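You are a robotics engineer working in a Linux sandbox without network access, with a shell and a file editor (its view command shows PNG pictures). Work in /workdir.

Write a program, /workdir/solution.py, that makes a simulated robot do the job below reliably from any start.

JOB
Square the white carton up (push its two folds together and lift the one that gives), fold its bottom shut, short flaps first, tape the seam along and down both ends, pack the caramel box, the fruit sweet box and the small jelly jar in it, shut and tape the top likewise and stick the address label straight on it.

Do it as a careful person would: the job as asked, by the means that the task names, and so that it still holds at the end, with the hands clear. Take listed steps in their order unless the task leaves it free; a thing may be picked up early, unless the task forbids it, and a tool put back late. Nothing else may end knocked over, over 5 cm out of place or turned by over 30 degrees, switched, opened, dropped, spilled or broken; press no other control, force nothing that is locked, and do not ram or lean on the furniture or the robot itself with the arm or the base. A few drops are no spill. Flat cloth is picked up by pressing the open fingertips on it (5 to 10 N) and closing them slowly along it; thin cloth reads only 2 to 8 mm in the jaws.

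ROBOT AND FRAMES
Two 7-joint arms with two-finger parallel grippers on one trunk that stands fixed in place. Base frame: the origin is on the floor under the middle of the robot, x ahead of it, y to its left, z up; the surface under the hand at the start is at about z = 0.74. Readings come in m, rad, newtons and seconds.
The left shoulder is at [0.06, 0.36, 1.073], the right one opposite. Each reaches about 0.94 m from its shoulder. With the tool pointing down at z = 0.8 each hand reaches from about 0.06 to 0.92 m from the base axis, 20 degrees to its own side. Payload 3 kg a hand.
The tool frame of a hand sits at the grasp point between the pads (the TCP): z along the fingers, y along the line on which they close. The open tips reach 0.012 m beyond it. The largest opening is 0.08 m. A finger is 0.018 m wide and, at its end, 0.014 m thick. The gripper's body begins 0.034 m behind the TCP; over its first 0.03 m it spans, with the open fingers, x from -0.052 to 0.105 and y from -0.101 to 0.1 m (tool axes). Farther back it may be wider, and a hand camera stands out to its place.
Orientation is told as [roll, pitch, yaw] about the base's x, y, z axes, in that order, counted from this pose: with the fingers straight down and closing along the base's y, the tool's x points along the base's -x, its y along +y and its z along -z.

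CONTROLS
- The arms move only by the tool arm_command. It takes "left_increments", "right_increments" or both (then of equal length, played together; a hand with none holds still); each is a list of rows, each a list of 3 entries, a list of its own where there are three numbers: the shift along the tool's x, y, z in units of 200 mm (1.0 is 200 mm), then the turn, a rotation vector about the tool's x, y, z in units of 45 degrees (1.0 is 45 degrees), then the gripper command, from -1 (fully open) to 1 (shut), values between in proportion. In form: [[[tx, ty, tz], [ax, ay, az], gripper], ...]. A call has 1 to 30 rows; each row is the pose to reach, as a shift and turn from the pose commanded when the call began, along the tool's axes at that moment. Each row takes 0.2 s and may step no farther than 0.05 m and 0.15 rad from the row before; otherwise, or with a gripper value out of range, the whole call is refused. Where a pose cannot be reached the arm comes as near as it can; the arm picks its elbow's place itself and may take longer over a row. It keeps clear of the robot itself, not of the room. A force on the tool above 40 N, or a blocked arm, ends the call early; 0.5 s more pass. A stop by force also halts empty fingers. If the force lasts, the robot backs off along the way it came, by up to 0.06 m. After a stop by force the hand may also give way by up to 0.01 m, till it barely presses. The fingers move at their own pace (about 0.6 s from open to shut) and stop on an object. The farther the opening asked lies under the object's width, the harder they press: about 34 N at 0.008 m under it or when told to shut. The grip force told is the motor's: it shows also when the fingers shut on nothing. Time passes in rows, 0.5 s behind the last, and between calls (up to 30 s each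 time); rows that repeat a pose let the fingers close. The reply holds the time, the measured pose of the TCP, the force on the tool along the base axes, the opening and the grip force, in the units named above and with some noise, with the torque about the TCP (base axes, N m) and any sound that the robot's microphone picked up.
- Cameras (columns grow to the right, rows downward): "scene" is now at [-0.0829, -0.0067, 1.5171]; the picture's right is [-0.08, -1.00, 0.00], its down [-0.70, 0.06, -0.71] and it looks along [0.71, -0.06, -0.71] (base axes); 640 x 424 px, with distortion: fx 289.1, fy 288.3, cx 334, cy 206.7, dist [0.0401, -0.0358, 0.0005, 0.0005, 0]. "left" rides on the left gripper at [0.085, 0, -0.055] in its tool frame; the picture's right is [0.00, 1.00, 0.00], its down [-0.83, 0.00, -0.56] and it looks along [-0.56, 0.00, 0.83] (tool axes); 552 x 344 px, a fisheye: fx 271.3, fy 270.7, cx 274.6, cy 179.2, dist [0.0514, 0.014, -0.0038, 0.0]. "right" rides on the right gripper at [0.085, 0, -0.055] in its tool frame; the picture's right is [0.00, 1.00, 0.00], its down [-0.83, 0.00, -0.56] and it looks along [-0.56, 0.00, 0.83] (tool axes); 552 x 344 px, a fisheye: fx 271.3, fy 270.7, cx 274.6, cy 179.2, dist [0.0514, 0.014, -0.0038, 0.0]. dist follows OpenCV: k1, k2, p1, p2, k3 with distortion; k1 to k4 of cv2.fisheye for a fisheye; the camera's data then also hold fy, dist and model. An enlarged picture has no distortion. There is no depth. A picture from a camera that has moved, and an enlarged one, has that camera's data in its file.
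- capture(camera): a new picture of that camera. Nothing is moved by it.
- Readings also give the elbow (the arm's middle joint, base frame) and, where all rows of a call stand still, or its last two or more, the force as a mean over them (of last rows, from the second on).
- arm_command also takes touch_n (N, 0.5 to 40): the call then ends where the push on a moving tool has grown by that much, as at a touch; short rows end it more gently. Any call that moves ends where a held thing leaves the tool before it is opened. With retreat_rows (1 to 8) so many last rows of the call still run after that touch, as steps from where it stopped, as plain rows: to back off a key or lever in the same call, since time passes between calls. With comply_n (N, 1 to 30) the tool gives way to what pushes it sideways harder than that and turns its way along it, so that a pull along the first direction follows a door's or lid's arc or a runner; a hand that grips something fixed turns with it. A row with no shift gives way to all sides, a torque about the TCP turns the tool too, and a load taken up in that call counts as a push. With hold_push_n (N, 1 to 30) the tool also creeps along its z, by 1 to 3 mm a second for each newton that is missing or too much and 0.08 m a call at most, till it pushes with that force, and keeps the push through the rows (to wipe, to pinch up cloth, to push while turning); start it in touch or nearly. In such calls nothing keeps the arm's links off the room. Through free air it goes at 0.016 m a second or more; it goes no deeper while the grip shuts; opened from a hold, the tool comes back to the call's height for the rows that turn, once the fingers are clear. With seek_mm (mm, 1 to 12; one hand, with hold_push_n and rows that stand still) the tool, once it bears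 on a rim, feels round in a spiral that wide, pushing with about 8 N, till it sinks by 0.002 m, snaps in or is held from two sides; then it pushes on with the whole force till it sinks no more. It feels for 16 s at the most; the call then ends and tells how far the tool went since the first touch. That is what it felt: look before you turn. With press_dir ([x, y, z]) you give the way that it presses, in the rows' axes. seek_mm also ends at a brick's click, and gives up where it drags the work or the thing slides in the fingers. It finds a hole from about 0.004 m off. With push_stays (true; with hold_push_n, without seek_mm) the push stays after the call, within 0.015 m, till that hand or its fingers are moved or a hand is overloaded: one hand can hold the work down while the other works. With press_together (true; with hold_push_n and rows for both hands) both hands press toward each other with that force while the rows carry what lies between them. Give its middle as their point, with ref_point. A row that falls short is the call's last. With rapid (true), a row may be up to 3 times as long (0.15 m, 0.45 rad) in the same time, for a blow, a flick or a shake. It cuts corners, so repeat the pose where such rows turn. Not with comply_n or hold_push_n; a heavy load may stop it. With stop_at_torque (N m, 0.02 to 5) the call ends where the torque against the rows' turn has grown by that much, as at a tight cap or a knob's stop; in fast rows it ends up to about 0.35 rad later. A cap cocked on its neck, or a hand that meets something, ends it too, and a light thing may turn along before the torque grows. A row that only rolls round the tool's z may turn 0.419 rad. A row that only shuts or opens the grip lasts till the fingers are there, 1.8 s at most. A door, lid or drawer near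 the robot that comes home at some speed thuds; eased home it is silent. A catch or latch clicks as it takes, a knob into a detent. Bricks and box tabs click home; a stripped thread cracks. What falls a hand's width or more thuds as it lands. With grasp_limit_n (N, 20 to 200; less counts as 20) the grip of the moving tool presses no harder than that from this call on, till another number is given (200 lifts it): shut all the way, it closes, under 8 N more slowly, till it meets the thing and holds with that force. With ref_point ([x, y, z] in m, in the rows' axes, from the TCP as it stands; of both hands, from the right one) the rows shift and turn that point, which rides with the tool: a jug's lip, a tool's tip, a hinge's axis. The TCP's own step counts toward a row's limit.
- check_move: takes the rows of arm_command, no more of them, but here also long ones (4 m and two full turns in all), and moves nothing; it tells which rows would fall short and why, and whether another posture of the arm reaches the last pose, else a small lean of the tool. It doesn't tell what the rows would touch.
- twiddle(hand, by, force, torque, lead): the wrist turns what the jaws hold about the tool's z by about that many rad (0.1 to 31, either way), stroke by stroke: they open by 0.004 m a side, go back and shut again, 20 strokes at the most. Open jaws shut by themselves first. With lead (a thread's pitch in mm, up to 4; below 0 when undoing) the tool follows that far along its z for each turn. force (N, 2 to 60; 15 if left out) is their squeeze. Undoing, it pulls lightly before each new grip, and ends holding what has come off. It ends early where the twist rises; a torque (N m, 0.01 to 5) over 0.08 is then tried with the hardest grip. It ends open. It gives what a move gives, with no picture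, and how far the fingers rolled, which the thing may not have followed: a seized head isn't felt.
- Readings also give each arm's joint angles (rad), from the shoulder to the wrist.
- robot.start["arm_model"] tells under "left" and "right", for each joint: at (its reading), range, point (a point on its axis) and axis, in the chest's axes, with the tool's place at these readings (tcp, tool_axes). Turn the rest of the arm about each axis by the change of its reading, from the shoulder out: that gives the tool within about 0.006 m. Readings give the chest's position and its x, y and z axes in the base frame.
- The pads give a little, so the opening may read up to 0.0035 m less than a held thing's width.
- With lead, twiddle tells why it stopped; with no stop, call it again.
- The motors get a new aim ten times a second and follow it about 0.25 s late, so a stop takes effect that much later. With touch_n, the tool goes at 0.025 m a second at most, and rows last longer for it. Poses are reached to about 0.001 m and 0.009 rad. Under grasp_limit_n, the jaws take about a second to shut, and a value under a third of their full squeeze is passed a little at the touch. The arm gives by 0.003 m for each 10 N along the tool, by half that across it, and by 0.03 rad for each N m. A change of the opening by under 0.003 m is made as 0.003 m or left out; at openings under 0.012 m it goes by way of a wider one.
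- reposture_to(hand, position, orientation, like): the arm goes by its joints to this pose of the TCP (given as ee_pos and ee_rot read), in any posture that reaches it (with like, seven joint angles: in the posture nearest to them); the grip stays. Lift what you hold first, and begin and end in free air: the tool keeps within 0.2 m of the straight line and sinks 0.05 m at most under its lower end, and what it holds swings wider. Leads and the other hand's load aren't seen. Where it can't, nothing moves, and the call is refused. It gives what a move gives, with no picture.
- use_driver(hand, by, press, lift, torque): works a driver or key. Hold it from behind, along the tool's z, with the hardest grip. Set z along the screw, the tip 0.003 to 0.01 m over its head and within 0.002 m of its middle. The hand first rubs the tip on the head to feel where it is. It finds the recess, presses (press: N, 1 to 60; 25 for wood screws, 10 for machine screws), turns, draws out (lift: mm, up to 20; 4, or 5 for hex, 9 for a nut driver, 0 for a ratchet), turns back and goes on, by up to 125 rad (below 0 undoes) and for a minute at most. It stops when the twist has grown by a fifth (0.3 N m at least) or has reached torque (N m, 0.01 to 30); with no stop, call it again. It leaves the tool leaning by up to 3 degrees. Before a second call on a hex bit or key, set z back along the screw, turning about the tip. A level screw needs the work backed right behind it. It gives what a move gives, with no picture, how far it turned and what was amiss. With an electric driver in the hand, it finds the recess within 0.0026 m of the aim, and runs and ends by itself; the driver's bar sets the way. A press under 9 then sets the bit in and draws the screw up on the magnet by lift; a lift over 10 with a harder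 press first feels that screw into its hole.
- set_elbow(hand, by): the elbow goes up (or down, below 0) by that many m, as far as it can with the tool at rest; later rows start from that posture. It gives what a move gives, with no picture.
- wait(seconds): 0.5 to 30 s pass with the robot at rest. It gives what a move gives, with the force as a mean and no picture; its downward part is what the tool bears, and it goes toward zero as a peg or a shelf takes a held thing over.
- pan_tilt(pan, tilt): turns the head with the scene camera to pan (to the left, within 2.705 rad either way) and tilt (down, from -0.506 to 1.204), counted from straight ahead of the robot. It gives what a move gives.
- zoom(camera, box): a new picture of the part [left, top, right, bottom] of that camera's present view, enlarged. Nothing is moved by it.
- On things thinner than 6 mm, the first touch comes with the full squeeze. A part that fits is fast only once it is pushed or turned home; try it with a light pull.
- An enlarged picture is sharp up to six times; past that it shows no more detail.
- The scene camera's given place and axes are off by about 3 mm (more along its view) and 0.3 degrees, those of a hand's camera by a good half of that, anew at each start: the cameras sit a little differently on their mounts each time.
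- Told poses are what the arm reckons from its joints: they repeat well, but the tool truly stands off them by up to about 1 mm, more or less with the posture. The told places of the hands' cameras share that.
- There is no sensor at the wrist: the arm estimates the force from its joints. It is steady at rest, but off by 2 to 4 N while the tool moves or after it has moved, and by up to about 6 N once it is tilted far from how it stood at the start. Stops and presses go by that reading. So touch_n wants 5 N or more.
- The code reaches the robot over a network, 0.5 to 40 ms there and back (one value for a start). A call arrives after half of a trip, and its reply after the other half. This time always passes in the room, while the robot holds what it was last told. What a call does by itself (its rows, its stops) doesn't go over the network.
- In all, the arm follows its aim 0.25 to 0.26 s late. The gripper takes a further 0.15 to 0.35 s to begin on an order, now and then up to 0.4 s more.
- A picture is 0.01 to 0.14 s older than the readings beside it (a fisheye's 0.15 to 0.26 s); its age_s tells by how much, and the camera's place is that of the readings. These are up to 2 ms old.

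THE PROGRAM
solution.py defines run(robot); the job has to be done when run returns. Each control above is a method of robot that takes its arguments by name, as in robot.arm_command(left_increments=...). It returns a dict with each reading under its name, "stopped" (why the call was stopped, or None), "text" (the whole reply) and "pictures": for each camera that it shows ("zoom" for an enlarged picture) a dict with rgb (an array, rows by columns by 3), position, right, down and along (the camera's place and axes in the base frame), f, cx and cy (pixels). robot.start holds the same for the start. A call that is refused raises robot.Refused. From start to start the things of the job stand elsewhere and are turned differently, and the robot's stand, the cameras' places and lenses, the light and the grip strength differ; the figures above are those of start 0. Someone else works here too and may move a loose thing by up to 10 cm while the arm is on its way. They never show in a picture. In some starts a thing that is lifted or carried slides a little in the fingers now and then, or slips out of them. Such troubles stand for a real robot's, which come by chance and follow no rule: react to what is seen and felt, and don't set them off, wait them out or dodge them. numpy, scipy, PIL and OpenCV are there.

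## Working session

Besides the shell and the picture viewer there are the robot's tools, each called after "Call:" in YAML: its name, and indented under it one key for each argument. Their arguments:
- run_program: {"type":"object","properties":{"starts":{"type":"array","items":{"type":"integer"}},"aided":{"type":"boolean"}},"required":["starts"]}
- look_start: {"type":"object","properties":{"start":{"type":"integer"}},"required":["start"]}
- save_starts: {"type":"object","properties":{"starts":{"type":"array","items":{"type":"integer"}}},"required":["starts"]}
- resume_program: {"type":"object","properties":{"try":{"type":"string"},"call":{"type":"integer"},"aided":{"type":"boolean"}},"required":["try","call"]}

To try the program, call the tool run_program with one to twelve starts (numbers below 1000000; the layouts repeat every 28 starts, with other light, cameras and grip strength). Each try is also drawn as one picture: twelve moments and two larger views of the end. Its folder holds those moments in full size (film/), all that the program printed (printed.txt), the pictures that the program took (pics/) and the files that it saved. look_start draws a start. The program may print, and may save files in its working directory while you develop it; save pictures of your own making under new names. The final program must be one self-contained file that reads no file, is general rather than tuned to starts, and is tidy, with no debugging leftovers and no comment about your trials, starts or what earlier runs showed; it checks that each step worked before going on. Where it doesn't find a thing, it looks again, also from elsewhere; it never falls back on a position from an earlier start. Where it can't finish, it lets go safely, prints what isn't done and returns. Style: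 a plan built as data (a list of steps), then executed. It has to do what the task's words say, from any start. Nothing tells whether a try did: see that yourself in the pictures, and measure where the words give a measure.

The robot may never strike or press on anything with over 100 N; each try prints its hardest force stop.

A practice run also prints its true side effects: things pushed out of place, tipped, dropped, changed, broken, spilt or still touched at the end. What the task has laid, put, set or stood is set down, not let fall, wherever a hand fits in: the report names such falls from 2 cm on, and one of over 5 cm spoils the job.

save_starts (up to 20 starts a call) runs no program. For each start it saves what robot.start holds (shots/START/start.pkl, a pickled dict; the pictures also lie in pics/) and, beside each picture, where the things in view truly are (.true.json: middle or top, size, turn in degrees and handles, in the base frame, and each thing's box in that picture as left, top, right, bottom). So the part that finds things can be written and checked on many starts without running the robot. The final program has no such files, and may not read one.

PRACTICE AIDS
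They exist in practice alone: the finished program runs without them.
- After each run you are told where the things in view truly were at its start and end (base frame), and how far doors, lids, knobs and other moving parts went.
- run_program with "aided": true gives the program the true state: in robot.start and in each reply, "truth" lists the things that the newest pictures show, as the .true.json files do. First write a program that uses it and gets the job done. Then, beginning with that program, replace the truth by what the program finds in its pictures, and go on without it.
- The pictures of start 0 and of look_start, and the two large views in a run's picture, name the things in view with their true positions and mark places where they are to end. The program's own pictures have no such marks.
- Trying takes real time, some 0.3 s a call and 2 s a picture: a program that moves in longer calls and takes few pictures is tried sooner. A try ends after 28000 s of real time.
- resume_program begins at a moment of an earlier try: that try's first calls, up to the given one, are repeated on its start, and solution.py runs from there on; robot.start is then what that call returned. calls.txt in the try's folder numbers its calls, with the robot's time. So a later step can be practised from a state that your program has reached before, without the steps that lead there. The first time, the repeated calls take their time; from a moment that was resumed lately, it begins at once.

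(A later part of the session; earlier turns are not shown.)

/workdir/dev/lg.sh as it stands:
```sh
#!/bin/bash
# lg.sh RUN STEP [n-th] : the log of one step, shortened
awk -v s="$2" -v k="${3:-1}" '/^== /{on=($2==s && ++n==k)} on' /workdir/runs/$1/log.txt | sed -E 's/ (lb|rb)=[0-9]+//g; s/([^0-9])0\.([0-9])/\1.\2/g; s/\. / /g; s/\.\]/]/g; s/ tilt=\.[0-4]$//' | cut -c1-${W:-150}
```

Call:
run_program:
  starts: [2,4,10,15,19,23]
  aided: true

```text
start 2: the program ran to its end; ended at 1033 s after 487 calls; force stops 1, the hardest at 40 N; side effects: none; picture: runs/068_start2/film.png
truly, at the start (base frame, m): caramel box middle [0.496, 0.497, 0.757], turned 99.0 degrees; white carton inside top [0.61, 0.231, 0.828], turned -85.0 degrees; fruit sweet box middle [0.597, 0.531, 0.755], turned -155.0 degrees; small jelly jar middle [0.59, 0.412, 0.769], turned -170.0 degrees; address label middle [0.622, -0.275, 0.815], turned -85.0 degrees; white carton back bottom flap middle [0.576, 0.057, 0.752], turned to 0.0 degrees (shut 90.0, open 0.0); white carton right bottom flap middle [0.583, 0.023, 0.745], turned to -0.0 degrees (shut 90.0, open 0.0); white carton back wall middle [0.672, 0.066, 0.752], turned to 178.0 degrees (shut 90.0, open 0.0); red tape gun middle [0.724, -0.135, 0.769], turned 5.0 degrees; white carton back top flap middle [0.768, 0.074, 0.752], turned to 0.0 degrees (shut 90.0, open 0.0); white carton left bottom flap middle [0.562, 0.262, 0.749], turned to 0.0 degrees (shut 90.0, open 0.0); label feeder middle [0.648, -0.273, 0.777], turned -85.0 degrees; white carton front bottom flap middle [0.561, 0.227, 0.742], turned to 0.0 degrees (shut 90.0, open 0.0); white carton left wall middle [0.654, 0.27, 0.749], turned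 to 2.0 degrees (shut 90.0, open 0.0)
truly, at the end (base frame, m): white carton middle [0.665, 0.101, 0.795], turned -58.0 degrees; caramel box middle [0.635, 0.051, 0.782], turned -145.0 degrees; white carton inside top [0.591, 0.055, 0.748], turned -58.0 degrees; address label middle [0.622, -0.275, 0.815], turned -85.0 degrees
truly, parts that move: white carton back bottom flap turns from 90 (shut) to 0 (open) degrees: 0 at the start, -2.8 to 90.6 on the way, 90 at the end; white carton right bottom flap turns from 90 (shut) to 0 (open) degrees: -0 at the start, -0 to 165.2 on the way, 89.7 at the end; white carton back wall turns from 90 (shut) to 0 (open) degrees: 178 at the start, 45 to 178 on the way, 91.5 at the end; white carton back top flap turns from 90 (shut) to 0 (open) degrees: 0 at the start, -3.2 to 1.5 on the way, -1.4 at the end; white carton left bottom flap turns from 90 (shut) to 0 (open) degrees: 0 at the start, 0 to 167.9 on the way, 89.7 at the end; white carton front bottom flap turns from 90 (shut) to 0 (open) degrees: 0 at the start, 0 to 90.7 on the way, 90 at the end; white carton left wall turns from 90 (shut) to 0 (open) degrees: 2 at the start, 2 to 135 on the way, 88.5 at the end; white carton left top flap turns from 90 (shut) to 0 (open) degrees: 0 at the start, 0 to 114.1 on the way, 67 at the end
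FAILED 8 #203 the carton has moved ['close_in', 'confirm']
FAILED 18 #439 the short flaps catch on something []
FAILED 18 #461 the short flaps catch on something []
FAILED 18 #482 the short flaps catch on something []
GAVE UP
END #487 real 1239

start 4: the program ran to its end; ended at 1266 s after 606 calls; force stops 0; side effects: none; picture: runs/068_start4/film.png
truly, at the start (base frame, m): white carton middle [0.697, 0.192, 0.742], turned -82.0 degrees; caramel box middle [0.926, 0.448, 0.757], turned 114.0 degrees; white carton inside top [0.65, 0.185, 0.828], turned -82.0 degrees; fruit sweet box middle [0.786, 0.596, 0.755], turned 148.0 degrees; small jelly jar middle [0.636, 0.433, 0.769], turned 143.0 degrees; address label middle [0.729, -0.337, 0.815], turned -85.0 degrees; white carton back bottom flap middle [0.624, 0.01, 0.752], turned to 0.0 degrees (shut 90.0, open 0.0); white carton back wall middle [0.72, 0.023, 0.752], turned to 178.0 degrees (shut 90.0, open 0.0); white carton front bottom flap middle [0.601, 0.179, 0.742], turned to 0.0 degrees (shut 90.0, open 0.0); white carton left bottom flap middle [0.601, 0.214, 0.749], turned to 0.0 degrees (shut 90.0, open 0.0); white carton back top flap middle [0.815, 0.036, 0.752], turned to 0.0 degrees (shut 90.0, open 0.0); white carton left wall middle [0.692, 0.226, 0.749], turned to 2.0 degrees (shut 90.0, open 0.0); white carton front top flap middle [0.792, 0.205, 0.742], turned to 0.0 degrees (shut 90.0, open 0.0); label feeder middle [0.755, -0.335, 0.777], turned -85.0 degrees; white carton left top flap middle [0.784, 0.239, 0.749], turned to 0.0 degrees (shut 90.0, open 0.0)
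truly, at the end (base frame, m): white carton middle [0.752, 0.161, 0.795], turned -54.0 degrees; address label middle [0.716, 0.129, 0.85], turned -145.0 degrees; white carton left top flap middle [0.636, 0.174, 0.841], turned to 94.2 degrees (shut 90.0, open 0.0); white carton back top flap middle [0.647, 0.084, 0.848], turned to 90.5 degrees (shut 90.0, open 0.0); white carton right top flap middle [0.729, 0.046, 0.835], turned to 101.9 degrees (shut 90.0, open 0.0); white carton front top flap middle [0.717, 0.136, 0.848], turned to 90.5 degrees (shut 90.0, open 0.0); white carton left wall middle [0.611, 0.209, 0.795], turned to 89.7 degrees (shut 90.0, open 0.0); white carton back wall middle [0.612, 0.059, 0.795], turned to 90.3 degrees (shut 90.0, open 0.0); white carton right wall middle [0.753, 0.012, 0.795], turned to 89.7 degrees (shut 90.0, open 0.0)
truly, parts that move: white carton back bottom flap turns from 90 (shut) to 0 (open) degrees: 0 at the start, -2.8 to 90.9 on the way, 90 at the end; white carton back wall turns from 90 (shut) to 0 (open) degrees: 178 at the start, 45 to 178 on the way, 90.3 at the end; white carton front bottom flap turns from 90 (shut) to 0 (open) degrees: 0 at the start, 0 to 90.8 on the way, 90 at the end; white carton left bottom flap turns from 90 (shut) to 0 (open) degrees: 0 at the start, 0 to 167.9 on the way, 89.7 at the end; white carton back top flap turns from 90 (shut) to 0 (open) degrees: 0 at the start, 0 to 90.7 on the way, 90.5 at the end; white carton left wall turns from 90 (shut) to 0 (open) degrees: 2 at the start, 2 to 135 on the way, 89.7 at the end; white carton front top flap turns from 90 (shut) to 0 (open) degrees: 0 at the start, -0.3 to 90.6 on the way, 90.5 at the end; white carton left top flap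 turns from 90 (shut) to 0 (open) degrees: 0 at the start, 0 to 140.2 on the way, 94.2 at the end
FAILED 19 #411 the long flaps catch on the short ones []
END #606 real 1673

start 10: the program ran to its end; ended at 1185 s after 602 calls; force stops 2, the hardest at 43 N; side effects: none; picture: runs/068_start10/film.png
truly, at the start (base frame, m): white carton middle [0.632, 0.102, 0.742], turned -79.0 degrees; caramel box middle [0.644, 0.309, 0.757], turned -171.0 degrees; white carton inside top [0.586, 0.093, 0.828], turned -79.0 degrees; fruit sweet box middle [0.771, 0.413, 0.755], turned 37.0 degrees; small jelly jar middle [0.76, 0.278, 0.769], turned 71.0 degrees; address label middle [0.651, -0.435, 0.815], turned -120.0 degrees; white carton back bottom flap middle [0.57, -0.083, 0.752], turned to 0.0 degrees (shut 90.0, open 0.0); white carton back wall middle [0.665, -0.065, 0.752], turned to 178.0 degrees (shut 90.0, open 0.0); white carton back top flap middle [0.759, -0.046, 0.752], turned to 0.0 degrees (shut 90.0, open 0.0); red tape gun middle [0.746, -0.284, 0.769], turned -5.0 degrees; white carton front bottom flap middle [0.537, 0.084, 0.742], turned to 0.0 degrees (shut 90.0, open 0.0); white carton left bottom flap middle [0.535, 0.119, 0.749], turned to 0.0 degrees (shut 90.0, open 0.0); white carton left wall middle [0.625, 0.136, 0.749], turned to 2.0 degrees (shut 90.0, open 0.0); white carton front top flap middle [0.727, 0.12, 0.742], turned to 0.0 degrees (shut 90.0, open 0.0); label feeder middle [0.674, -0.448, 0.777], turned -120.0 degrees; white carton left top flap middle [0.716, 0.154, 0.749], turned to 0.0 degrees (shut 90.0, open 0.0)
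truly, at the end (base frame, m): white carton middle [0.686, 0.13, 0.795], turned -59.0 degrees; caramel box middle [0.66, 0.074, 0.764], turned -146.0 degrees; white carton inside top [0.612, 0.085, 0.748], turned -59.0 degrees; small jelly jar middle [0.585, 0.037, 0.775], turned -62.0 degrees; address label middle [0.651, -0.435, 0.815], turned -120.0 degrees
truly, parts that move: white carton back bottom flap turns from 90 (shut) to 0 (open) degrees: 0 at the start, -2.8 to 91 on the way, 90 at the end; white carton back wall turns from 90 (shut) to 0 (open) degrees: 178 at the start, 45 to 178 on the way, 90.2 at the end; white carton back top flap turns from 90 (shut) to 0 (open) degrees: 0 at the start, 0 to 90.3 on the way, 53.4 at the end; white carton front bottom flap turns from 90 (shut) to 0 (open) degrees: 0 at the start, 0 to 91.1 on the way, 90 at the end; white carton left bottom flap turns from 90 (shut) to 0 (open) degrees: 0 at the start, 0 to 167.4 on the way, 89.7 at the end; white carton left wall turns from 90 (shut) to 0 (open) degrees: 2 at the start, 2 to 135 on the way, 89.8 at the end; white carton front top flap turns from 90 (shut) to 0 (open) degrees: 0 at the start, -0.6 to 90.3 on the way, 53.3 at the end; white carton left top flap turns from 90 (shut) to 0 (open) degrees: 0 at the start, 0 to 140.1 on the way, 87.6 at the end
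FAILED 11 #201 the tape gun is caught ['roll']
FAILED 19 #424 the long flaps catch on the short ones []
FAILED 21 #501 the tape gun is caught ['roll']
FAILED 21 #546 the roller does not find the carton ['bear']
FAILED 21 #578 the roller does not find the carton ['bear']
GAVE UP
END #599 real 1625

start 15: the program ran to its end; ended at 606 s after 309 calls; force stops 0; side effects: none; picture: runs/068_start15/film.png
truly, at the start (base frame, m): white carton middle [0.72, -0.116, 0.742], turned -99.0 degrees; caramel box middle [0.902, 0.175, 0.757], turned 127.0 degrees; white carton inside top [0.674, -0.109, 0.828], turned -99.0 degrees; fruit sweet box middle [0.751, 0.065, 0.755], turned -163.0 degrees; small jelly jar middle [0.765, 0.22, 0.769], turned -47.0 degrees; address label middle [0.565, -0.603, 0.815], turned -99.0 degrees; white carton back bottom flap middle [0.599, -0.269, 0.752], turned to 0.0 degrees (shut 90.0, open 0.0); white carton back wall middle [0.695, -0.284, 0.752], turned to 178.0 degrees (shut 90.0, open 0.0); white carton front bottom flap middle [0.625, -0.101, 0.742], turned to 0.0 degrees (shut 90.0, open 0.0); white carton left bottom flap middle [0.634, -0.067, 0.749], turned to 0.0 degrees (shut 90.0, open 0.0); white carton left wall middle [0.726, -0.081, 0.749], turned to 2.0 degrees (shut 90.0, open 0.0); white carton back top flap middle [0.79, -0.298, 0.752], turned to 0.0 degrees (shut 90.0, open 0.0); red tape gun middle [0.697, -0.491, 0.769], turned -9.0 degrees; white carton front top flap middle [0.816, -0.13, 0.742], turned to 0.0 degrees (shut 90.0, open 0.0); label feeder middle [0.591, -0.607, 0.777], turned -99.0 degrees
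truly, at the end (base frame, m): white carton middle [0.584, -0.002, 0.879], turned -58.0 degrees; caramel box middle [0.68, 0.429, 0.757], turned -53.0 degrees; white carton inside top [0.657, 0.044, 0.926], turned -58.0 degrees; fruit sweet box middle [0.809, 0.334, 0.755], turned 171.0 degrees; small jelly jar middle [0.897, 0.42, 0.769], turned 1.0 degrees; address label middle [0.565, -0.603, 0.815], turned -99.0 degrees
truly, parts that move: white carton back bottom flap turns from 90 (shut) to 0 (open) degrees: 0 at the start, -2.7 to 91 on the way, 90.8 at the end; white carton back wall turns from 90 (shut) to 0 (open) degrees: 178 at the start, 45 to 178 on the way, 90.5 at the end; white carton front bottom flap turns from 90 (shut) to 0 (open) degrees: 0 at the start, 0 to 90.9 on the way, 90.8 at the end; white carton left bottom flap turns from 90 (shut) to 0 (open) degrees: 0 at the start, 0 to 167.4 on the way, 101.1 at the end; white carton left wall turns from 90 (shut) to 0 (open) degrees: 2 at the start, 2 to 135 on the way, 89.5 at the end; white carton back top flap turns from 90 (shut) to 0 (open) degrees: 0 at the start, -0.1 to 1.9 on the way, 1.7 at the end; white carton front top flap turns from 90 (shut) to 0 (open) degrees: 0 at the start, -0.5 to 0.8 on the way, 0.4 at the end; white carton left top flap turns from 90 (shut) to 0 (open) degrees: 0 at the start, 0 to 0 on the way, 0 at the end
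FAILED 11 #219 the tape gun is caught ['roll']
FAILED 11 #255 the tape gun is caught ['roll']
FAILED 11 #286 the tape gun is caught ['roll']
GAVE UP
END #307 real 741

start 19: the program ran to its end; ended at 1205 s after 596 calls; force stops 0; side effects: none; picture: runs/068_start19/film.png
truly, at the start (base frame, m): white carton middle [0.699, 0.107, 0.742], turned -84.0 degrees; caramel box middle [0.591, 0.308, 0.757], turned -56.0 degrees; white carton inside top [0.652, 0.102, 0.828], turned -84.0 degrees; fruit sweet box middle [0.707, 0.446, 0.755], turned 113.0 degrees; small jelly jar middle [0.84, 0.342, 0.769], turned -7.0 degrees; address label middle [0.674, -0.404, 0.815], turned -84.0 degrees; white carton back bottom flap middle [0.622, -0.072, 0.752], turned to 0.0 degrees (shut 90.0, open 0.0); white carton back wall middle [0.718, -0.062, 0.752], turned to 178.0 degrees (shut 90.0, open 0.0); white carton front bottom flap middle [0.603, 0.096, 0.742], turned to 0.0 degrees (shut 90.0, open 0.0); white carton left bottom flap middle [0.604, 0.132, 0.749], turned to 0.0 degrees (shut 90.0, open 0.0); white carton left wall middle [0.695, 0.142, 0.749], turned to 2.0 degrees (shut 90.0, open 0.0); white carton back top flap middle [0.813, -0.052, 0.752], turned to 0.0 degrees (shut 90.0, open 0.0); white carton left top flap middle [0.787, 0.152, 0.749], turned to 0.0 degrees (shut 90.0, open 0.0); red tape gun middle [0.773, -0.262, 0.769], turned 6.0 degrees; label feeder middle [0.7, -0.401, 0.777], turned -84.0 degrees; white carton front top flap middle [0.795, 0.117, 0.742], turned to 0.0 degrees (shut 90.0, open 0.0)
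truly, at the end (base frame, m): white carton middle [0.681, 0.091, 0.795], turned -57.0 degrees; address label middle [0.643, 0.061, 0.849], turned -147.0 degrees; white carton left top flap middle [0.567, 0.108, 0.836], turned to 100.4 degrees (shut 90.0, open 0.0); white carton back top flap middle [0.574, 0.016, 0.848], turned to 90.6 degrees (shut 90.0, open 0.0); white carton right top flap middle [0.653, -0.025, 0.837], turned to 100.1 degrees (shut 90.0, open 0.0); white carton front top flap middle [0.645, 0.067, 0.848], turned to 90.7 degrees (shut 90.0, open 0.0); white carton left wall middle [0.543, 0.143, 0.795], turned to 88.9 degrees (shut 90.0, open 0.0); white carton back wall middle [0.538, -0.007, 0.795], turned to 91.1 degrees (shut 90.0, open 0.0); white carton right wall middle [0.676, -0.06, 0.795], turned to 88.9 degrees (shut 90.0, open 0.0); red tape gun middle [0.767, -0.261, 0.769], turned 7.0 degrees
truly, parts that move: white carton back bottom flap turns from 90 (shut) to 0 (open) degrees: 0 at the start, -3 to 90.7 on the way, 90 at the end; white carton back wall turns from 90 (shut) to 0 (open) degrees: 178 at the start, 45 to 178 on the way, 91.1 at the end; white carton front bottom flap turns from 90 (shut) to 0 (open) degrees: 0 at the start, 0 to 90.7 on the way, 90 at the end; white carton left bottom flap turns from 90 (shut) to 0 (open) degrees: 0 at the start, 0 to 166 on the way, 89.8 at the end; white carton left wall turns from 90 (shut) to 0 (open) degrees: 2 at the start, 2 to 135 on the way, 88.9 at the end; white carton back top flap turns from 90 (shut) to 0 (open) degrees: 0 at the start, -0.9 to 90.7 on the way, 90.6 at the end; white carton left top flap turns from 90 (shut) to 0 (open) degrees: 0 at the start,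 0 to 166.9 on the way, 100.4 at the end; white carton front top flap turns from 90 (shut) to 0 (open) degrees: 0 at the start, -1.5 to 90.7 on the way, 90.7 at the end
END #596 real 1603

start 23: the program ran to its end; ended at 638 s after 326 calls; force stops 0; side effects: none; picture: runs/068_start23/film.png
truly, at the start (base frame, m): white carton middle [0.632, 0.153, 0.742], turned -80.0 degrees; caramel box middle [0.644, 0.353, 0.757], turned -37.0 degrees; white carton inside top [0.586, 0.144, 0.828], turned -80.0 degrees; fruit sweet box middle [0.562, 0.469, 0.755], turned 99.0 degrees; small jelly jar middle [0.737, 0.413, 0.769], turned -138.0 degrees; address label middle [0.741, -0.358, 0.815], turned -100.0 degrees; white carton back bottom flap middle [0.569, -0.032, 0.752], turned to 0.0 degrees (shut 90.0, open 0.0); white carton back wall middle [0.663, -0.014, 0.752], turned to 178.0 degrees (shut 90.0, open 0.0); white carton front bottom flap middle [0.538, 0.135, 0.742], turned to 0.0 degrees (shut 90.0, open 0.0); white carton left bottom flap middle [0.535, 0.171, 0.749], turned to 0.0 degrees (shut 90.0, open 0.0); white carton left wall middle [0.626, 0.187, 0.749], turned to 2.0 degrees (shut 90.0, open 0.0); white carton back top flap middle [0.758, 0.003, 0.752], turned to 0.0 degrees (shut 90.0, open 0.0); white carton front top flap middle [0.727, 0.17, 0.742], turned to 0.0 degrees (shut 90.0, open 0.0); white carton left top flap middle [0.717, 0.204, 0.749], turned to 0.0 degrees (shut 90.0, open 0.0); red tape gun middle [0.807, -0.164, 0.769], turned 3.0 degrees
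truly, at the end (base frame, m): white carton middle [0.528, 0.048, 0.879], turned -57.0 degrees; caramel box middle [0.452, 0.686, 0.757], turned 11.0 degrees; white carton inside top [0.601, 0.095, 0.926], turned -57.0 degrees; fruit sweet box middle [0.517, 0.597, 0.755], turned -169.0 degrees; small jelly jar middle [0.76, 0.743, 0.769], turned -130.0 degrees; address label middle [0.741, -0.358, 0.815], turned -100.0 degrees
truly, parts that move: white carton back bottom flap turns from 90 (shut) to 0 (open) degrees: 0 at the start, -3 to 90.7 on the way, 90.7 at the end; white carton back wall turns from 90 (shut) to 0 (open) degrees: 178 at the start, 45 to 178 on the way, 90.6 at the end; white carton front bottom flap turns from 90 (shut) to 0 (open) degrees: 0 at the start, 0 to 90.8 on the way, 90.8 at the end; white carton left bottom flap turns from 90 (shut) to 0 (open) degrees: 0 at the start, 0 to 167.9 on the way, 101.5 at the end; white carton left wall turns from 90 (shut) to 0 (open) degrees: 2 at the start, 2 to 135 on the way, 89.4 at the end; white carton back top flap turns from 90 (shut) to 0 (open) degrees: 0 at the start, 0 to 2.2 on the way, 1.6 at the end; white carton front top flap turns from 90 (shut) to 0 (open) degrees: 0 at the start, -0.8 to 0.8 on the way, -0.3 at the end; white carton left top flap turns from 90 (shut) to 0 (open) degrees: 0 at the start, 0 to 0 on the way, -0 at the end
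FAILED 11 #216 the roller does not find the carton ['bear']
FAILED 11 #255 the roller does not find the carton ['bear']
FAILED 11 #300 the roller does not find the carton ['bear']
GAVE UP
END #323 real 827
```

```bash
cd /workdir && W=190 dev/lg.sh 068_start15 11;  W=190 dev/lg.sh 068_start23 11; W=190 dev/lg.sh 068_start19 11
```

```text
== 11 tape the bottom #197 t=416 real 480
#200 sight [.657 .041] [-58.2 -2.4 -0 .7 0 -2.3] .86 ERR -1,-2/-.5 bb=42 fb=42 th=89.1 c=[.658 .043 .879] yaw=-57.7
#210 confirm [.656 .048] [-58 -2.2 0 -.2 -2.2 -1.8] .72 ERR -2,5/-.4 bb=42 fb=42 th=89.1 c=[.658 .043 .879] yaw=-57.7
#212 held rol [167 0 -55] w=22.0 M=-.01 off [-1 -0 -0] F [ 0 -2 12] [ 0 -1 -7] bb=89 th=89.1 c=[.658 .043 .879] yaw=-57.6
#214 bear .0014 rol [135 -0 -55] w=22.0 M=-.85 off [-2 -0 0] F [-2 -2 19] [ 5 -2 -5] th=89.1 c=[.659 .044 .879] yaw=-57.8
#215 rolled [119 15] -.1 rol [118 -1 14] w=22.0 M=-.06 off [-2 -1 -0] F [-2 -2 19] [ 1 1 -6] th=89.1 c=[.659 .044 .879] yaw=-57.7
#216 bear .0058 rol [125 -0 7] w=22.0 M=-.01 off [-1 -1 -0] F [-2 -2 19] [ 3 -1 -1] th=89.1 c=[.659 .044 .879] yaw=-57.7
#217 bear .008 rol [127 0 4] w=22.0 M=.09 off [-1 -1 -0] F [-2 -2 19] [ 8 -0 7] th=89.1 c=[.659 .044 .879] yaw=-57.9
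#218 bear .0081 rol [127 -0 4] w=22.0 M=.11 off [-2 -1 -0] F [-2 -2 19] [ 9 -1 11] th=89.1 c=[.658 .044 .879] yaw=-57.8
#219 rolled [39 5] -4.0 rol [126 0 5] w=22.0 M=-.17 off [-2 -1 -0] F [ 0 -1 17] [ 2 0 -4] bb=91 th=89.2 c=[.658 .044 .879] yaw=-57.7
FAILED 11 #219 the tape gun is caught ['roll']
== 11 tape the bottom #178 t=382 real 460
#180 sight [.6 .093] [-57.6 -1.1 0 -.4 -1.6 -4.3] .92 ERR -0,1/-.4 bb=42 fb=43 th=89.3 c=[.6 .092 .879] yaw=-57.2
#190 confirm [.6 .091] [-56.4 -2.1 0 -.5 -2.1 -2.5] .81 ERR 0,-2/.7 bb=42 fb=43 th=89.3 c=[.6 .092 .879] yaw=-57.2
#192 held rol [166 -0 -54] w=22.0 M=.03 off [ 0 -1 -2] F [-1 -0 14] [ 2 0 -1] bb=86 fb=86 th=89.3 c=[.601 .093 .879] yaw=-57.3
#194 bear .0031 rol [133 -0 -54] w=22.6 M=-.53 off [-0 -0 -3] F [-2 -1 17] [ 6 -0 -2] th=89.3 c=[.6 .093 .879] yaw=-57.4
#195 bear .0059 rol [130 0 -53] w=22.9 M=-.64 off [-0 1 -2] F [-2 -1 18] [ 7 1 -1] th=89.3 c=[.6 .093 .879] yaw=-57.4
#196 bear .0074 rol [129 0 -53] w=22.9 M=-.73 off [-0 1 -3] F [-2 -1 17] [ 5 1 -2] th=89.3 c=[.6 .093 .879] yaw=-57.4
#197 rolled [113 15] .2 rol [112 0 15] w=22.0 M=-.06 off [ 1 -1 -2] F [-1 -1 17] [ 3 0 -3] th=89.3 c=[.6 .093 .879] yaw=-57.4
#198 bear .0009 rol [114 0 12] w=22.0 M=.59 off [ 2 -1 -1] F [-1 -1 17] [4 1 6] th=89.4 c=[.601 .093 .879] yaw=-57.4
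#199 rolled [33 13] .2 rol [32 0 13] w=22.0 M=-.06 off [ 2 -1 -0] F [-1 -1 17] [ 1 1 -2] th=89.4 c=[.601 .093 .879] yaw=-57.4
#204 steady 3 1.3 .0147 F [-0 -1 -1] [ 3 1 -0] th=89.3 c=[.6 .093 .879] yaw=-57.4
#207 rolled [-7 8] .7 rol [-9 0 12] w=22.6 M=.30 off [ 2 -2 -1] F [-0 -2 25] [ 3 2 11] th=89.3 c=[.6 .093 .879] yaw=-57.4
#208 rolled [-57 7] -1.0 rol [-54 1 11] w=22.3 M=-.24 off [ 0 -0 -1] F [ 0 -2 25] [4 0 9] th=89.4 c=[.601 .094 .879] yaw=-57.3
#209 rolled [-101 5] -1.0 rol [-99 0 8] w=22.6 M=-.45 off [ 0 1 -0] F [ 0 -2 25] [3 1 7] th=89.4 c=[.601 .094 .879] yaw=-57.3
#210 rolled [-151 -6] .2 rol [-152 1 -7] w=22.0 M=.47 off [ 0 -1 0] F [ 1 -1 25] [ 2 2 -1] th=89.4 c=[.601 .094 .879] yaw=-57.3
#211 bear .0064 rol [-137 1 -2] w=22.0 M=.52 off [-0 -0 -1] F [ 1 -1 26] [1 1 0] th=89.4 c=[.601 .094 .879] yaw=-57.3
#212 bear .0106 rol [-133 1 -4] w=22.3 M=.85 off [ 1 -2 -0] F [ 1 -1 26] [-1 2 -1] th=89.4 c=[.601 .094 .879] yaw=-57.3
#213 bear .0141 rol [-129 1 -4] w=22.9 M=.88 off [ 2 -2 0] F [ 1 -1 26] [-3 2 0] th=89.4 c=[.601 .094 .879] yaw=-57.3
#214 bear .0173 rol [-126 0 -3] w=23.2 M=.91 off [ 3 -4 -0] F [ 0 -1 26] [-2 2 -0] th=89.4 c=[.601 .094 .879] yaw=-57.3
  !SLIP #215 red tape gun [ 37 -17  19] [ 40 -13  17] -59.0 91
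#215 bear .0212 rol [-122 1 -4] w=23.9 M=.92 off [ 3 -5 2] F [ 1 -1 26] [-3 3 0] th=89.4 c=[.601 .094 .879] yaw=-57.3
#216 bear .0245 rol [-119 1 -4] w=24.5 M=.94 off [ 3 -7 1] F [ 1 -1 26] [-3 2 0] th=89.4 c=[.601 .094 .879] yaw=-57.3
FAILED 11 #216 the roller does not find the carton ['bear']
== 11 tape the bottom #227 t=476 real 563
#230 sight [.61 .043] [-56.6 -2.4 -0 .8 .8 -2.5] .88 ERR -4,-2/-.3 bb=42 fb=43 th=88.9 c=[.614 .045 .879] yaw=-56.3
#239 confirm [.609 .046] [-56.3 -3 -0 .5 -.7 -2.6] .81 ERR -4,1/.0 bb=42 fb=43 th=88.9 c=[.614 .045 .879] yaw=-56.3
#241 held rol [167 -0 -55] w=22.1 M=-.07 off [ 1 -0 0] F [-2 1 14] [-0 3 -6] bb=86 fb=86 th=88.9 c=[.614 .045 .879] yaw=-56.3
#243 bear .0002 rol [136 1 -54] w=22.1 M=-.74 off [-0 0 -1] F [-6 1 18] [ 6 -1 -5] th=88.9 c=[.614 .045 .879] yaw=-56.2
#244 rolled [120 15] -.1 rol [120 0 14] w=22.1 M=-.03 off [-0 -0 0] F [-3 1 18] [ 1 -0 -4] th=88.9 c=[.614 .045 .879] yaw=-56.2
#245 bear .0012 rol [122 1 11] w=22.1 M=.51 off [0 0 0] F [-2 1 17] [3 0 3] th=88.9 c=[.614 .045 .879] yaw=-56.2
#246 rolled [40 12] -.2 rol [41 1 12] w=22.1 M=-.09 off [ 0 -0 -0] F [-3 0 18] [ 0 1 -6] th=88.9 c=[.614 .045 .879] yaw=-56.2
#251 steady 2 .8 .0265 F [ 1 0 -2] [ 0 -1 -3] th=88.9 c=[.614 .045 .879] yaw=-56.1
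#254 rolled [0 7] .8 rol [-2 -1 12] w=22.1 M=.39 off [ 1 -0 -1] F [-0 -0 25] [2 0 9] th=88.9 c=[.614 .045 .879] yaw=-56.2
#255 rolled [-49 6] -1.4 rol [-45 0 12] w=22.1 M=-.86 off [ 0 -0 -0] F [ 0 -0 24] [1 0 8] th=88.9 c=[.614 .045 .879] yaw=-56.1
#256 rolled [-93 4] -1.7 rol [-90 -0 11] w=21.8 M=-.80 off [ 1 -0 -1] F [ 1 1 25] [3 1 4] th=88.9 c=[.615 .045 .879] yaw=-56.1
#257 rolled [-144 -6] .1 rol [-144 -0 -7] w=22.1 M=.46 off [ 1 -0 -0] F [ 1 0 26] [ 1 1 -5] th=88.9 c=[.615 .045 .879] yaw=-56.1
#258 bear .0011 rol [-135 -0 -5] w=22.1 M=1.09 off [ 1 -1 -0] F [ 1 0 25] [-6 1 -5] th=88.9 c=[.615 .045 .879] yaw=-56.1
#259 rolled [-126 -53] 1.3 rol [-135 -0 -54] w=22.1 M=1.04 off [ 1 -1 -0] F [ 1 1 24] [-9 2 -3] th=88.9 c=[.615 .045 .879] yaw=-56.1
#260 rolled [-126 -53] 1.5 rol [-137 -2 -52] w=22.1 M=.98 off [ 1 -1 -0] F [ 1 1 25] [-11 1 1] th=88.9 c=[.616 .044 .879] yaw=-55.5
```

```bash
cd /workdir && sed -i 's/ | cut -c1-\${W:-150}/ | if [ -n "$S" ]; then sed -E "s\/ th=.*\/\/"; else cat; fi | cut -c1-${W:-150}/' dev/lg.sh && S=1 dev/lg.sh 068_start10 11 | tail -6;  S=1 dev/lg.sh 068_start10 11 2 | tail -13; S=1 dev/lg.sh 068_start10 21 | tail -9; S=1 dev/lg.sh 068_start10 21 2 | tail -16; grep -B3 -A2 "STOP" runs/068_start10/log.txt | cut -c1-170
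```

```text
#198 bear .0046 rol [124 0 8] w=22.0 M=-.26 off [-2 -0 0] F [-1 1 18] [-1 0 -3] fb=91
#199 bear .0067 rol [127 -0 6] w=22.0 M=-.36 off [-1 -1 0] F [-1 1 18] [3 1 4] fb=91
#200 bear .0069 rol [126 -0 6] w=22.0 M=-.23 off [-1 -1 0] F [-2 1 18] [5 2 8] fb=91
#201 rolled [39 7] -3.4 rol [123 2 7] w=22.0 M=-.58 off [-2 -0 0] F [-3 -0 18] [-0 -0 -4] bb=91 fb=91
FAILED 11 #201 the tape gun is caught ['roll']
  REFUSED reposture_to it found no way there; nothing moved
#235 rolled [120 15] .2 rol [119 -0 16] w=22.0 M=-.27 off [-1 -1 0] F [-3 -1 19] [-2 1 -7] fb=91 bt=2
#236 bear .0028 rol [123 -0 10] w=22.0 M=.04 off [-1 -0 -0] F [-4 -1 19] [-2 0 0] fb=91 bt=2
#237 bear .0028 rol [123 -1 10] w=22.0 M=.20 off [-1 -0 0] F [-4 -1 18] [1 0 6] fb=91
#238 rolled [40 11] -.1 rol [39 -0 11] w=22.0 M=-.39 off [-1 0 1] F [-3 -1 19] [-5 1 -6] bb=91 fb=91
#244 steady 2 1.1 .024 F [-1 1 -3] [-4 1 -7] bb=91 fb=91
#247 rolled [0 5] .7 rol [-2 -0 10] w=22.0 M=-.16 off [-2 -1 1] F [ 0 -1 25] [-1 -1 6] bb=91 fb=91
#248 rolled [-50 4] -1.3 rol [-46 0 11] w=22.0 M=-1.18 off [-1 -1 0] F [ 0 -1 25] [-1 0 6] bb=91 fb=91 bt=2
#249 rolled [-94 2] -1.7 rol [-90 -0 9] w=22.0 M=-1.47 off [-2 0 1] F [ 1 -0 25] [-2 -2 1] bb=91 fb=91 bt=2
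#250 rolled [-144 -8] -.0 rol [-144 1 -8] w=22.0 M=-.14 off [-1 -1 1] F [ 1 0 26] [-3 -1 -7] bb=91 fb=91 bt=2
#251 bear .0046 rol [-132 0 -5] w=22.0 M=.25 off [-2 -1 0] F [ 1 0 25] [-7 -0 -7] bb=91 fb=91 bt=2
#252 bear .006 rol [-130 -0 -5] w=22.0 M=.54 off [-1 -1 0] F [ 1 0 25] [-10 -1 -7] bb=91 fb=91 bt=2
#253 rolled [-120 -54] 1.4 rol [-128 -0 -54] w=22.4 M=.60 off [-1 -2 -0] F [ 1 0 26] [-10 -0 -6] bb=91 fb=91 bt=2
#254 rolled [-119 -54] 1.4 rol [-131 -0 -51] w=22.8 M=.56 off [-0 -3 -0] F [ 1 -0 25] [-15 -0 1] bb=91 fb=91 bt=2
#497 bear .0066 rol [129 2 -49] w=22.4 M=.29 off [61 -4 1] F [-12 -2 18] [18 2 26] rt=102
#498 bear .013 rol [123 2 -50] w=22.0 M=.34 off [56 -2 1] F [-12 -2 18] [17 3 26] rt=102
  !SLIP #499 red tape gun [ 93 -14  42] [ 87 -17  39] 120.0 90
#499 bear .0172 rol [119 2 -50] w=22.0 M=.18 off [54 -1 1] F [-12 -2 18] [20 2 27] rt=102
#500 bear .0192 rol [117 1 -51] w=22.0 M=-.07 off [53 -1 1] F [-13 -2 18] [21 2 29] rt=102
  STOP #501 stopped in row 2 (right hand): the force on the tool passed its limit at 43 N (the readings are from after the stop); the commanded pose i
#501 rolled [101 14] 1.4 rol [116 2 -51] w=22.0 M=-.09 off [52 -0 1] F [-6 -5 9] [ 1 -1 -1] bt=87 ft=87 lt=90 rt=102
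FAILED 21 #501 the tape gun is caught ['roll']
  !SLIP #509 red tape gun [ 87 -17  39] [ 80 -17  49] -180.0 32
#520 sight [.616 .074] [-58.1 -.5 -0 .2 -32.7 4.2] .81 ERR -1,-2/-.5 bt=52 ft=52 lt=88 rt=102
  REFUSED reposture_to it found no way there; nothing moved
  reposture off by .27
  !MOVED #534 small jelly jar [.562 .073 .775] [.591, .027, .775] -61.0 6
#535 confirm [.617 .072] [-57.8 .9 -0 -.1 -1.1 .7] .45 ERR 0,-4/-.1 bt=52 ft=52 lt=88 rt=102
#537 held rol [163 0 -52] w=22.0 M=.46 off [ 52 -1 -11] F [-1 -1 11] [-3 0 -1] bt=90 ft=89 rt=102
  STOP #539 stopped in row 5 (right hand): the force on the tool passed its limit at 42 N (the readings are from after the stop); the commanded pose i
#539 bear -.0154 rol [151 4 -50] w=22.0 M=-.41 off [ 51 -1 -10] F [-4 -2 7] [-3 1 -6] bt=87 ft=87 lt=90 rt=102
#540 rolled [135 14] -3.5 rol [156 1 16] w=22.0 M=-.46 off [ 52 -0 -10] F [-2 -2 8] [-3 0 -8] bt=87 ft=86 lt=90 rt=102
#541 bear .0054 rol [162 1 7] w=22.0 M=-.33 off [ 51 -1 -11] F [-2 -2 8] [-3 1 -6] bt=87 ft=86 lt=90 rt=102
#542 bear .0109 rol [162 1 2] w=22.0 M=-.47 off [ 52 -0 -10] F [-2 -2 8] [-2 0 -6] bt=87 ft=86 lt=90 rt=102
#543 bear .0159 rol [162 1 -3] w=22.0 M=-.39 off [ 52 -1 -11] F [-1 -2 8] [-2 -0 -7] bt=87 ft=86 lt=90 rt=102
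#544 bear .0208 rol [163 1 -8] w=22.0 M=-.37 off [ 52 -0 -10] F [-2 -2 8] [-3 0 -6] bt=87 ft=86 lt=90 rt=102
#545 bear .0257 rol [163 1 -13] w=22.0 M=-.35 off [ 52 -0 -10] F [-2 -2 8] [-2 -0 -6] bt=87 ft=86 lt=90 rt=102
#546 bear .0306 rol [163 1 -18] w=22.0 M=-.36 off [ 51 -1 -10] F [-2 -2 8] [-3 0 -7] bt=87 ft=86 lt=90 rt=102
FAILED 21 #546 the roller does not find the carton ['bear']
  !MOVED #160 red tape gun [ 0.746 -0.284  0.769] [0.747, -0.235, 0.769] -5.0 0
  find tape gun [ 0.745 -0.233 -5.042] 0.57 0.91 ERR -1,2/-0.0
  find tape gun [ 0.748 -0.235 -5.137] 0.82 0.95 ERR 2,0/-0.1
  STOP #172 stopped in row 9 (right hand): the held thing left the tool; the commanded pose is now the measured one
  find tape gun [ 0.733 -0.24   0.477] 0.79 0.95 ERR 1,1/0.5
== 11 tape the bottom #181 t=393 real 475
--
  !SLIP #499 red tape gun [ 93. -14.  42.] [ 87. -17.  39.] 120.0 90
#499 bear 0.0172 rol [119. 2. -50.] w=22.0 M=0.18 off [54. -1. 1.] F [-12. -2. 18.] [20. 2. 27.] rt=102 th=89.8 c=[0.59 0.121 0.795] yaw=-59.1 tilt=0.0
#500 bear 0.0192 rol [117. 1. -51.] w=22.0 M=-0.07 off [53. -1. 1.] F [-13. -2. 18.] [21. 2. 29.] rt=102 th=89.8 c=[0.589 0.121 0.795] yaw=-58.9 tilt=0.0
  STOP #501 stopped in row 2 (right hand): the force on the tool passed its limit at 43 N (the readings are from after the stop); the commanded pose is now the measured o
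#501 rolled [101. 14.] 1.4 rol [116. 2. -51.] w=22.0 M=-0.09 off [52. -0. 1.] F [-6. -5. 9.] [ 1. -1. -1.] bt=87 ft=87 lt=90 rt=102 th=89.8 c=[0.589 0.121 0.795] yaw=-59.
FAILED 21 #501 the tape gun is caught ['roll']
--
  !MOVED #534 small jelly jar [0.562 0.073 0.775] [0.591, 0.027, 0.775] -61.0 6
#535 confirm [0.617 0.072] [-57.8 0.9 -0. -0.1 -1.1 0.7] 0.45 ERR 0,-4/-0.1 bt=52 ft=52 lt=88 rt=102 th=89.8 c=[0.617 0.076 0.795] yaw=-57.7 tilt=0.0
#537 held rol [163. 0. -52.] w=22.0 M=0.46 off [ 52. -1. -11.] F [-1. -1. 11.] [-3. 0. -1.] bt=90 ft=89 rt=102 th=89.8 c=[0.617 0.076 0.795] yaw=-57.7 tilt=0.0
  STOP #539 stopped in row 5 (right hand): the force on the tool passed its limit at 42 N (the readings are from after the stop); the commanded pose is now the measured o
#539 bear -0.0154 rol [151. 4. -50.] w=22.0 M=-0.41 off [ 51. -1. -10.] F [-4. -2. 7.] [-3. 1. -6.] bt=87 ft=87 lt=90 rt=102 th=89.8 c=[0.615 0.081 0.795] yaw=-56.9 tilt=
#540 rolled [135. 14.] -3.5 rol [156. 1. 16.] w=22.0 M=-0.46 off [ 52. -0. -10.] F [-2. -2. 8.] [-3. 0. -8.] bt=87 ft=86 lt=90 rt=102 th=89.8 c=[0.615 0.081 0.795] yaw=-5
```

```bash
cd /workdir && for s in 15 16 17 18; do S=1 W=200 dev/lg.sh 068_start2 $s; done; grep -B3 -A2 "STOP" runs/068_start2/log.txt | cut -c1-170; dev/lg.sh 068_start2 8; for r in 4 10 19; do grep -h " out " runs/068_start$r/log.txt | tail -1 | cut -c1-120; grep -h " folded" runs/068_start$r/log.txt | tail -n +3 | sed -E 's/ th=.*//; s/ (lb|rb)=[0-9]+//g'; done
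```

```text
== 15 pack the caramel box #343 t=698 real 807
  find caramel box [.473 .777 4.508] .84 1.00 ERR -1,-2/-.5
#358 sight [.581 .054] [-59.6 2.3 2.1 .8 1.1 3.1] .84 ERR 0,3/-1.3
#365 confirm [.582 .053] [-58.5 1.6 1.7 1.3 1 3.6] .85 ERR 2,2/-.3
  !SLIP #367 caramel box [-9  0 15] [-14  -0   9] -143.0 30
#369 lowered .0121 F [0 1 1] [ 1 1 -2] bt=-3
  !SLIP #370 caramel box [-14  -0   9] [-11   2  12] -142.0 28
#373 out [('c', 24, 39, 44, 28), ('f', -566, 286, 15, 0), ('s', -547, 545, 29, 0)] F [ 0 2 -1] [ 1 1 -1]
== 16 pack the fruit sweet box #373 t=757 real 891
  find fruit sweet box [.531 .683 4.726] 1.00 1.00 ERR -0,-2/-.3
#385 sight [.587 .056] [-59.4 2.5 2.1 .3 -1 2 ] .89 ERR 0,3/-1.4
#390 confirm [.588 .056] [-58.6 2.1 1.2 .6 -1.5 2.5] .89 ERR 1,3/-.6
#394 lowered -.0018 F [ 0 1 -1] [ 1 0 -1]
  !SLIP #395 fruit sweet box [-0  1 13] [ 0 -3 19] 32.0 0
#398 out [('c', 27, 35, 43, 28), ('f', -34, -26, 23, 0), ('s', -549, 538, 29, 0)] F [ 0 2 -1] [ 2 0 -2]
== 17 pack the jelly jar #398 t=809 real 963
  find jelly jar [ .76   .802 -0   ] 1.00 1.00 ERR -1,-2/.0
#410 sight [.59 .058] [-59.4 2.4 1.7 -.2 -1.8 1.5] .92 ERR 1,5/-1.2
#414 confirm [.59 .056] [-58.8 1.8 1.6 .7 -1.3 .8] .88 ERR 1,4/-.6
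#417 lowered -.0004 F [-0 3 3] [ 0 -1 -1]
  !SLIP #418 small jelly jar [ 8  1 22] [11  2 26] 71.0 5
#421 out [('c', 26, 35, 43, 27), ('f', -35, -26, 22, 0), ('s', 16, -43, 35, 5)] F [-0 3 -1] [ 1 -1 -1]
== 18 fold the short top flaps #421 t=857 real 1023
#427 sight [.59 .051] [-58.3 1.8 0 1.6 .3 .6] .84 ERR -2,-3/-.2
#435 confirm [.586 .054] [-56.1 -1.2 -1.2 3.8 -2.2 1.6] .83 ERR -6,-1/2.0
#436 folded F [2 1 4] [ 1 -0 4] lt=108 rt=104
FAILED 18 #439 the short flaps catch on something []
== 14 turn the carton upright #321 t=657 real 758
#325 sight [0.577 0.05 ] [-56.5 -1.5 0.7 -0.8 2.1 3.4] 0.81 ERR -2,-1/-0.3 lb=101 rb=99 th=88.5 c=[0.579 0.051 0.879] yaw=-56.2 tilt=0.0
#337 confirm [0.57 0.052] [-55.3 -3.7 0.3 0.9 2.3 6.2] 0.63 ERR -9,1/0.9 lb=101 rb=99 th=88.5 c=[0.579 0.051 0.879] yaw=-56.2 tilt=0.0
  STOP #342 stopped in row 24 (right hand): the force on the tool passed its limit at 40 N (the readings are from after the stop); the commanded pose is now the measured 
#342 down F [-1. -1. 0.] [ 2. 2. -0.] lb=99 rb=97 th=88.5 c=[0.579 0.05 0.795] yaw=-58.5 tilt=0.3
#343 free F [-0. -0. 2.] [-1. 2. 1.] lb=99 rb=97 th=88.5 c=[0.581 0.051 0.795] yaw=-58.3 tilt=0.0
== 8 fold the short bottom flaps #187 t=380 real 438
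#194 sight [.58 .044] [-57.3 -8 -.7 4.8 -2.3 2 ] .67 ERR 5,-7/-.2 th=88.0 c=[.574 .052 .879] yaw=-57.0
#194 sight [.575 .049] [-55.4 -4 .8 2.6 -.8 3.2] .67 ERR 0,-2/1.7 th=88.0 c=[.574 .052 .879] yaw=-57.0
#203 confirm [.568 .051] [-55.6 -4.1 -.7 3.5 .8 3.4] .80 ERR -7,-1/1.4 th=88.0 c=[.574 .052 .879] yaw=-57.0
FAILED 8 #203 the carton has moved ['close_in', 'confirm']
#373 out [('c', 26, 36, 24, 6), ('f', -41, -28, 23, 0), ('s', 17, -47, 35, 5)] F [-0. 0. -1.] [ 1. -1. 0.] th=89.6 c=[0.
#390 folded F [3. 2. 1.] [-4. -2. -0.] lt=138 rt=165
#410 folded F [-0. 5. 1.] [-2. -7. 5.] bt=25 ft=21 lt=84 rt=99
#435 folded F [2. 0. 4.] [-4. -0. 0.] bt=10 ft=8 lt=140 rt=168
#454 folded F [-2. 6. 8.] [ 1. -8. 7.] bt=86 ft=86 lt=90 rt=102
#385 out [('c', 24, 38, 26, 12), ('f', -42, -28, 26, 2), ('s', 14, -47, 37, 10)] F [-1. -1. -3.] [-2. 2. -2.] lb=92 rb=9
#403 folded F [ 2. -2. 3.] [-6. 0. -1.] lt=137 rt=164
#423 folded F [-1. 5. 0.] [-1. -6. 0.] bt=23 ft=20 lt=83 rt=98
#444 folded F [ 3. -1. 3.] [-5. 2. -0.] bt=9 ft=6 lt=140 rt=168
#462 folded F [-4. 2. 7.] [-3. -5. 6.] bt=87 ft=86 lt=90 rt=102
#395 out [('c', 28, 36, 24, 6), ('f', -35, -31, 22, 0), ('s', 17, -49, 35, 5)] F [-1. 0. -0.] [ 1. -2. 0.] th=88.9 c=[0.
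#412 folded F [ 4. 2. -1.] [-4. -0. 0.] lt=167 rt=166
#431 folded F [-3. 5. 8.] [ 1. -7. 7.] bt=88 ft=86 lt=100 rt=100
```

```bash
cd /workdir && for r in 068_start4 068_start10 068_start19 062_start4 062_start7 062_start2; do echo $r; for s in 15 16 17; do dev/lg.sh $r $s | grep -E "confirm|lowered|out " | sed -E 's/ F \[.*\] th/ th/; s/^#[0-9]+ //; s/confirm.*ERR/E/; s/\(.[fs]., -[0-9]{3}[^)]*\),? ?//g; s/ tilt.*//; s/ yaw=.*//; s/lowered (\S+).*/\1/; s/ th=[0-9.]*//; s/ .79[0-9]\]/]/' | tr '\n' '|' | cut -c1-200; echo; done; done; S=1 dev/lg.sh 068_start10 20;  S=1 dev/lg.sh 068_start10 21 | head -8
```

```text
068_start4
E 1,1/-.7 c=[.688 .106]|-.0003|out [('c', 23, 37, 28, 16), ] c=[.69 .106]|

E 0,1/.0 c=[.69 .106]|-.0015|out [('c', 27, 36, 27, 13), ('f', -28, -28, 26, 19), ] c=[.691 .104]|

E 0,1/-.1 c=[.692 .103]|-.0013|out [('c', 26, 36, 24, 6), ('f', -41, -28, 23, 0), ('s', 17, -47, 35, 5)] c=[.691 .104]|

068_start10
E -0,-0/-.4 c=[.61 .086]|.0008|out [('c', 23, 39, 29, 18), ] c=[.613 .086]|

E -1,0/-.7 c=[.613 .086]|-.0016|out [('c', 27, 38, 28, 16), ('f', -28, -29, 27, 22), ] c=[.614 .083]|

E 0,0/-.4 c=[.614 .083]|-.0015|out [('c', 24, 38, 26, 12), ('f', -42, -28, 26, 2), ('s', 14, -47, 37, 10)] c=[.614 .083]|

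068_start19
E 1,1/.8 c=[.61 .042]|-.001|out [('c', 23, 37, 28, 15), ] c=[.611 .042]|

E -1,2/-.7 c=[.611 .043]|-.0016|out [('c', 27, 34, 24, 8), ('f', -33, -32, 23, 9), ] c=[.61 .042]|

E -1,2/-.8 c=[.61 .042]|-.0023|out [('c', 28, 36, 24, 6), ('f', -35, -31, 22, 0), ('s', 17, -49, 35, 5)] c=[.61 .042]|

062_start4
E 1,2/-.0 c=[.686 .106]|-.0008|out [('c', 24, 37, 27, 14), ] c=[.687 .107]|

E 1,1/-.1 c=[.687 .107]|-.0021|out [('c', 28, 36, 24, 8), ('f', -31, -28, 22, 8), ] c=[.688 .106]|

E 0,2/-.2 c=[.688 .106]|-.0023|out [('c', 26, 36, 24, 6), ('f', -36, -28, 22, 0), ('s', 16, -48, 35, 5)] c=[.688 .106]|

062_start7
E 2,-3/1.9 c=[.631 .09]|.0002|out [('c', 24, 38, 27, 13), ] c=[.634 .09]|

E 0,-1/.7 c=[.634 .09]|-.0024|out [('c', 27, 35, 26, 11), ('f', -30, -29, 24, 13), ] c=[.635 .089]|

E 0,0/-.2 c=[.635 .089]|-.0024|out [('c', 26, 35, 24, 7), ('f', -35, -31, 23, 2), ('s', 16, -50, 35, 5)] c=[.635 .089]|

062_start2



== 20 take the tape gun again #464 t=964 real 1265
  find tape gun [ .744 -.233 -5.781] .84 .95 ERR 2,1/.2
== 21 tape the top #477 t=987 real 1287
#479 sight [.61 .083] [-59.5 -.3 0 .7 1.7 -1.4] .90 ERR 0,-3/-.5 bt=43 ft=42 lt=87 rt=102
  REFUSED reposture_to it found no way there; nothing moved
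  !MOVED #488 caramel box [.656 .083 .763] [.639, .106, .764] -146.0 7
  !SLIP #488 red tape gun [ 37 -17  16] [108  -0  47] 120.0 89
  !MOVED #488 white carton [.685 .131 .795] [.666, .162, .795] -59.0 90
  !MOVED #492 small jelly jar [.577 .047 .775] [.565, .069, .775] -63.0 6
#493 confirm [.612 .08 ] [-58.6 10.5 -0 -0 -1.2 .6] .41 ERR 21,-37/.2 bt=43 ft=42 lt=87 rt=102
```

```bash
cd /workdir && sed -n 477,494p runs/068_start10/calls.txt | tr '\n' ';'; ls runs/068_start10 | head -8; grep -c REFUSED runs/068*/log.txt; grep -c "reposture off" runs/068*/log.txt; grep -h "REFUSED" runs/06[28]*/log.txt | sort | uniq -c; S=1 dev/lg.sh 068_start10 21 | sed -n 8,14p
```

```text
477 987.4 s arm_command;478 989.3 s reposture_to;479 989.3 s capture;480 991.5 s reposture_to;481 993.5 s reposture_to;482 996.9 s reposture_to;483 999.0 s reposture_to;484 1000.0 s reposture_to;485 1001.1 s reposture_to;486 1002.2 s reposture_to;487 1004.0 s reposture_to;488 1006.3 s reposture_to;489 1006.3 s capture;490 1008.7 s reposture_to;491 1010.2 s reposture_to;492 1010.2 s capture;493 1010.2 s capture;494 1014.9 s arm_command;calls.txt
film
film.png
log.txt
pics
pics.pkl
printed.txt
solution.py
runs/068_start10/log.txt:3
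runs/068_start15/log.txt:2
runs/068_start19/log.txt:0
runs/068_start2/log.txt:0
runs/068_start23/log.txt:3
runs/068_start4/log.txt:0
runs/068_start10/log.txt:2
runs/068_start15/log.txt:0
runs/068_start19/log.txt:2
runs/068_start2/log.txt:1
runs/068_start23/log.txt:1
runs/068_start4/log.txt:3
      3   REFUSED arm_command row 1 steps farther than a row can; nothing moved
     18   REFUSED reposture_to it found no way there; nothing moved
#493 confirm [.612 .08 ] [-58.6 10.5 -0 -0 -1.2 .6] .41 ERR 21,-37/.2 bt=43 ft=42 lt=87 rt=102
#495 held rol [164 -0 -52] w=24.7 M=.41 off [ 77 -18 2] F [-1 -1 14] [-2 0 -2] bt=87 ft=86 lt=90 rt=102
  !SLIP #497 red tape gun [108  -0  47] [ 93 -14  42] 120.0 90
#497 bear .0066 rol [129 2 -49] w=22.4 M=.29 off [61 -4 1] F [-12 -2 18] [18 2 26] rt=102
#498 bear .013 rol [123 2 -50] w=22.0 M=.34 off [56 -2 1] F [-12 -2 18] [17 3 26] rt=102
  !SLIP #499 red tape gun [ 93 -14  42] [ 87 -17  39] 120.0 90
#499 bear .0172 rol [119 2 -50] w=22.0 M=.18 off [54 -1 1] F [-12 -2 18] [20 2 27] rt=102
```

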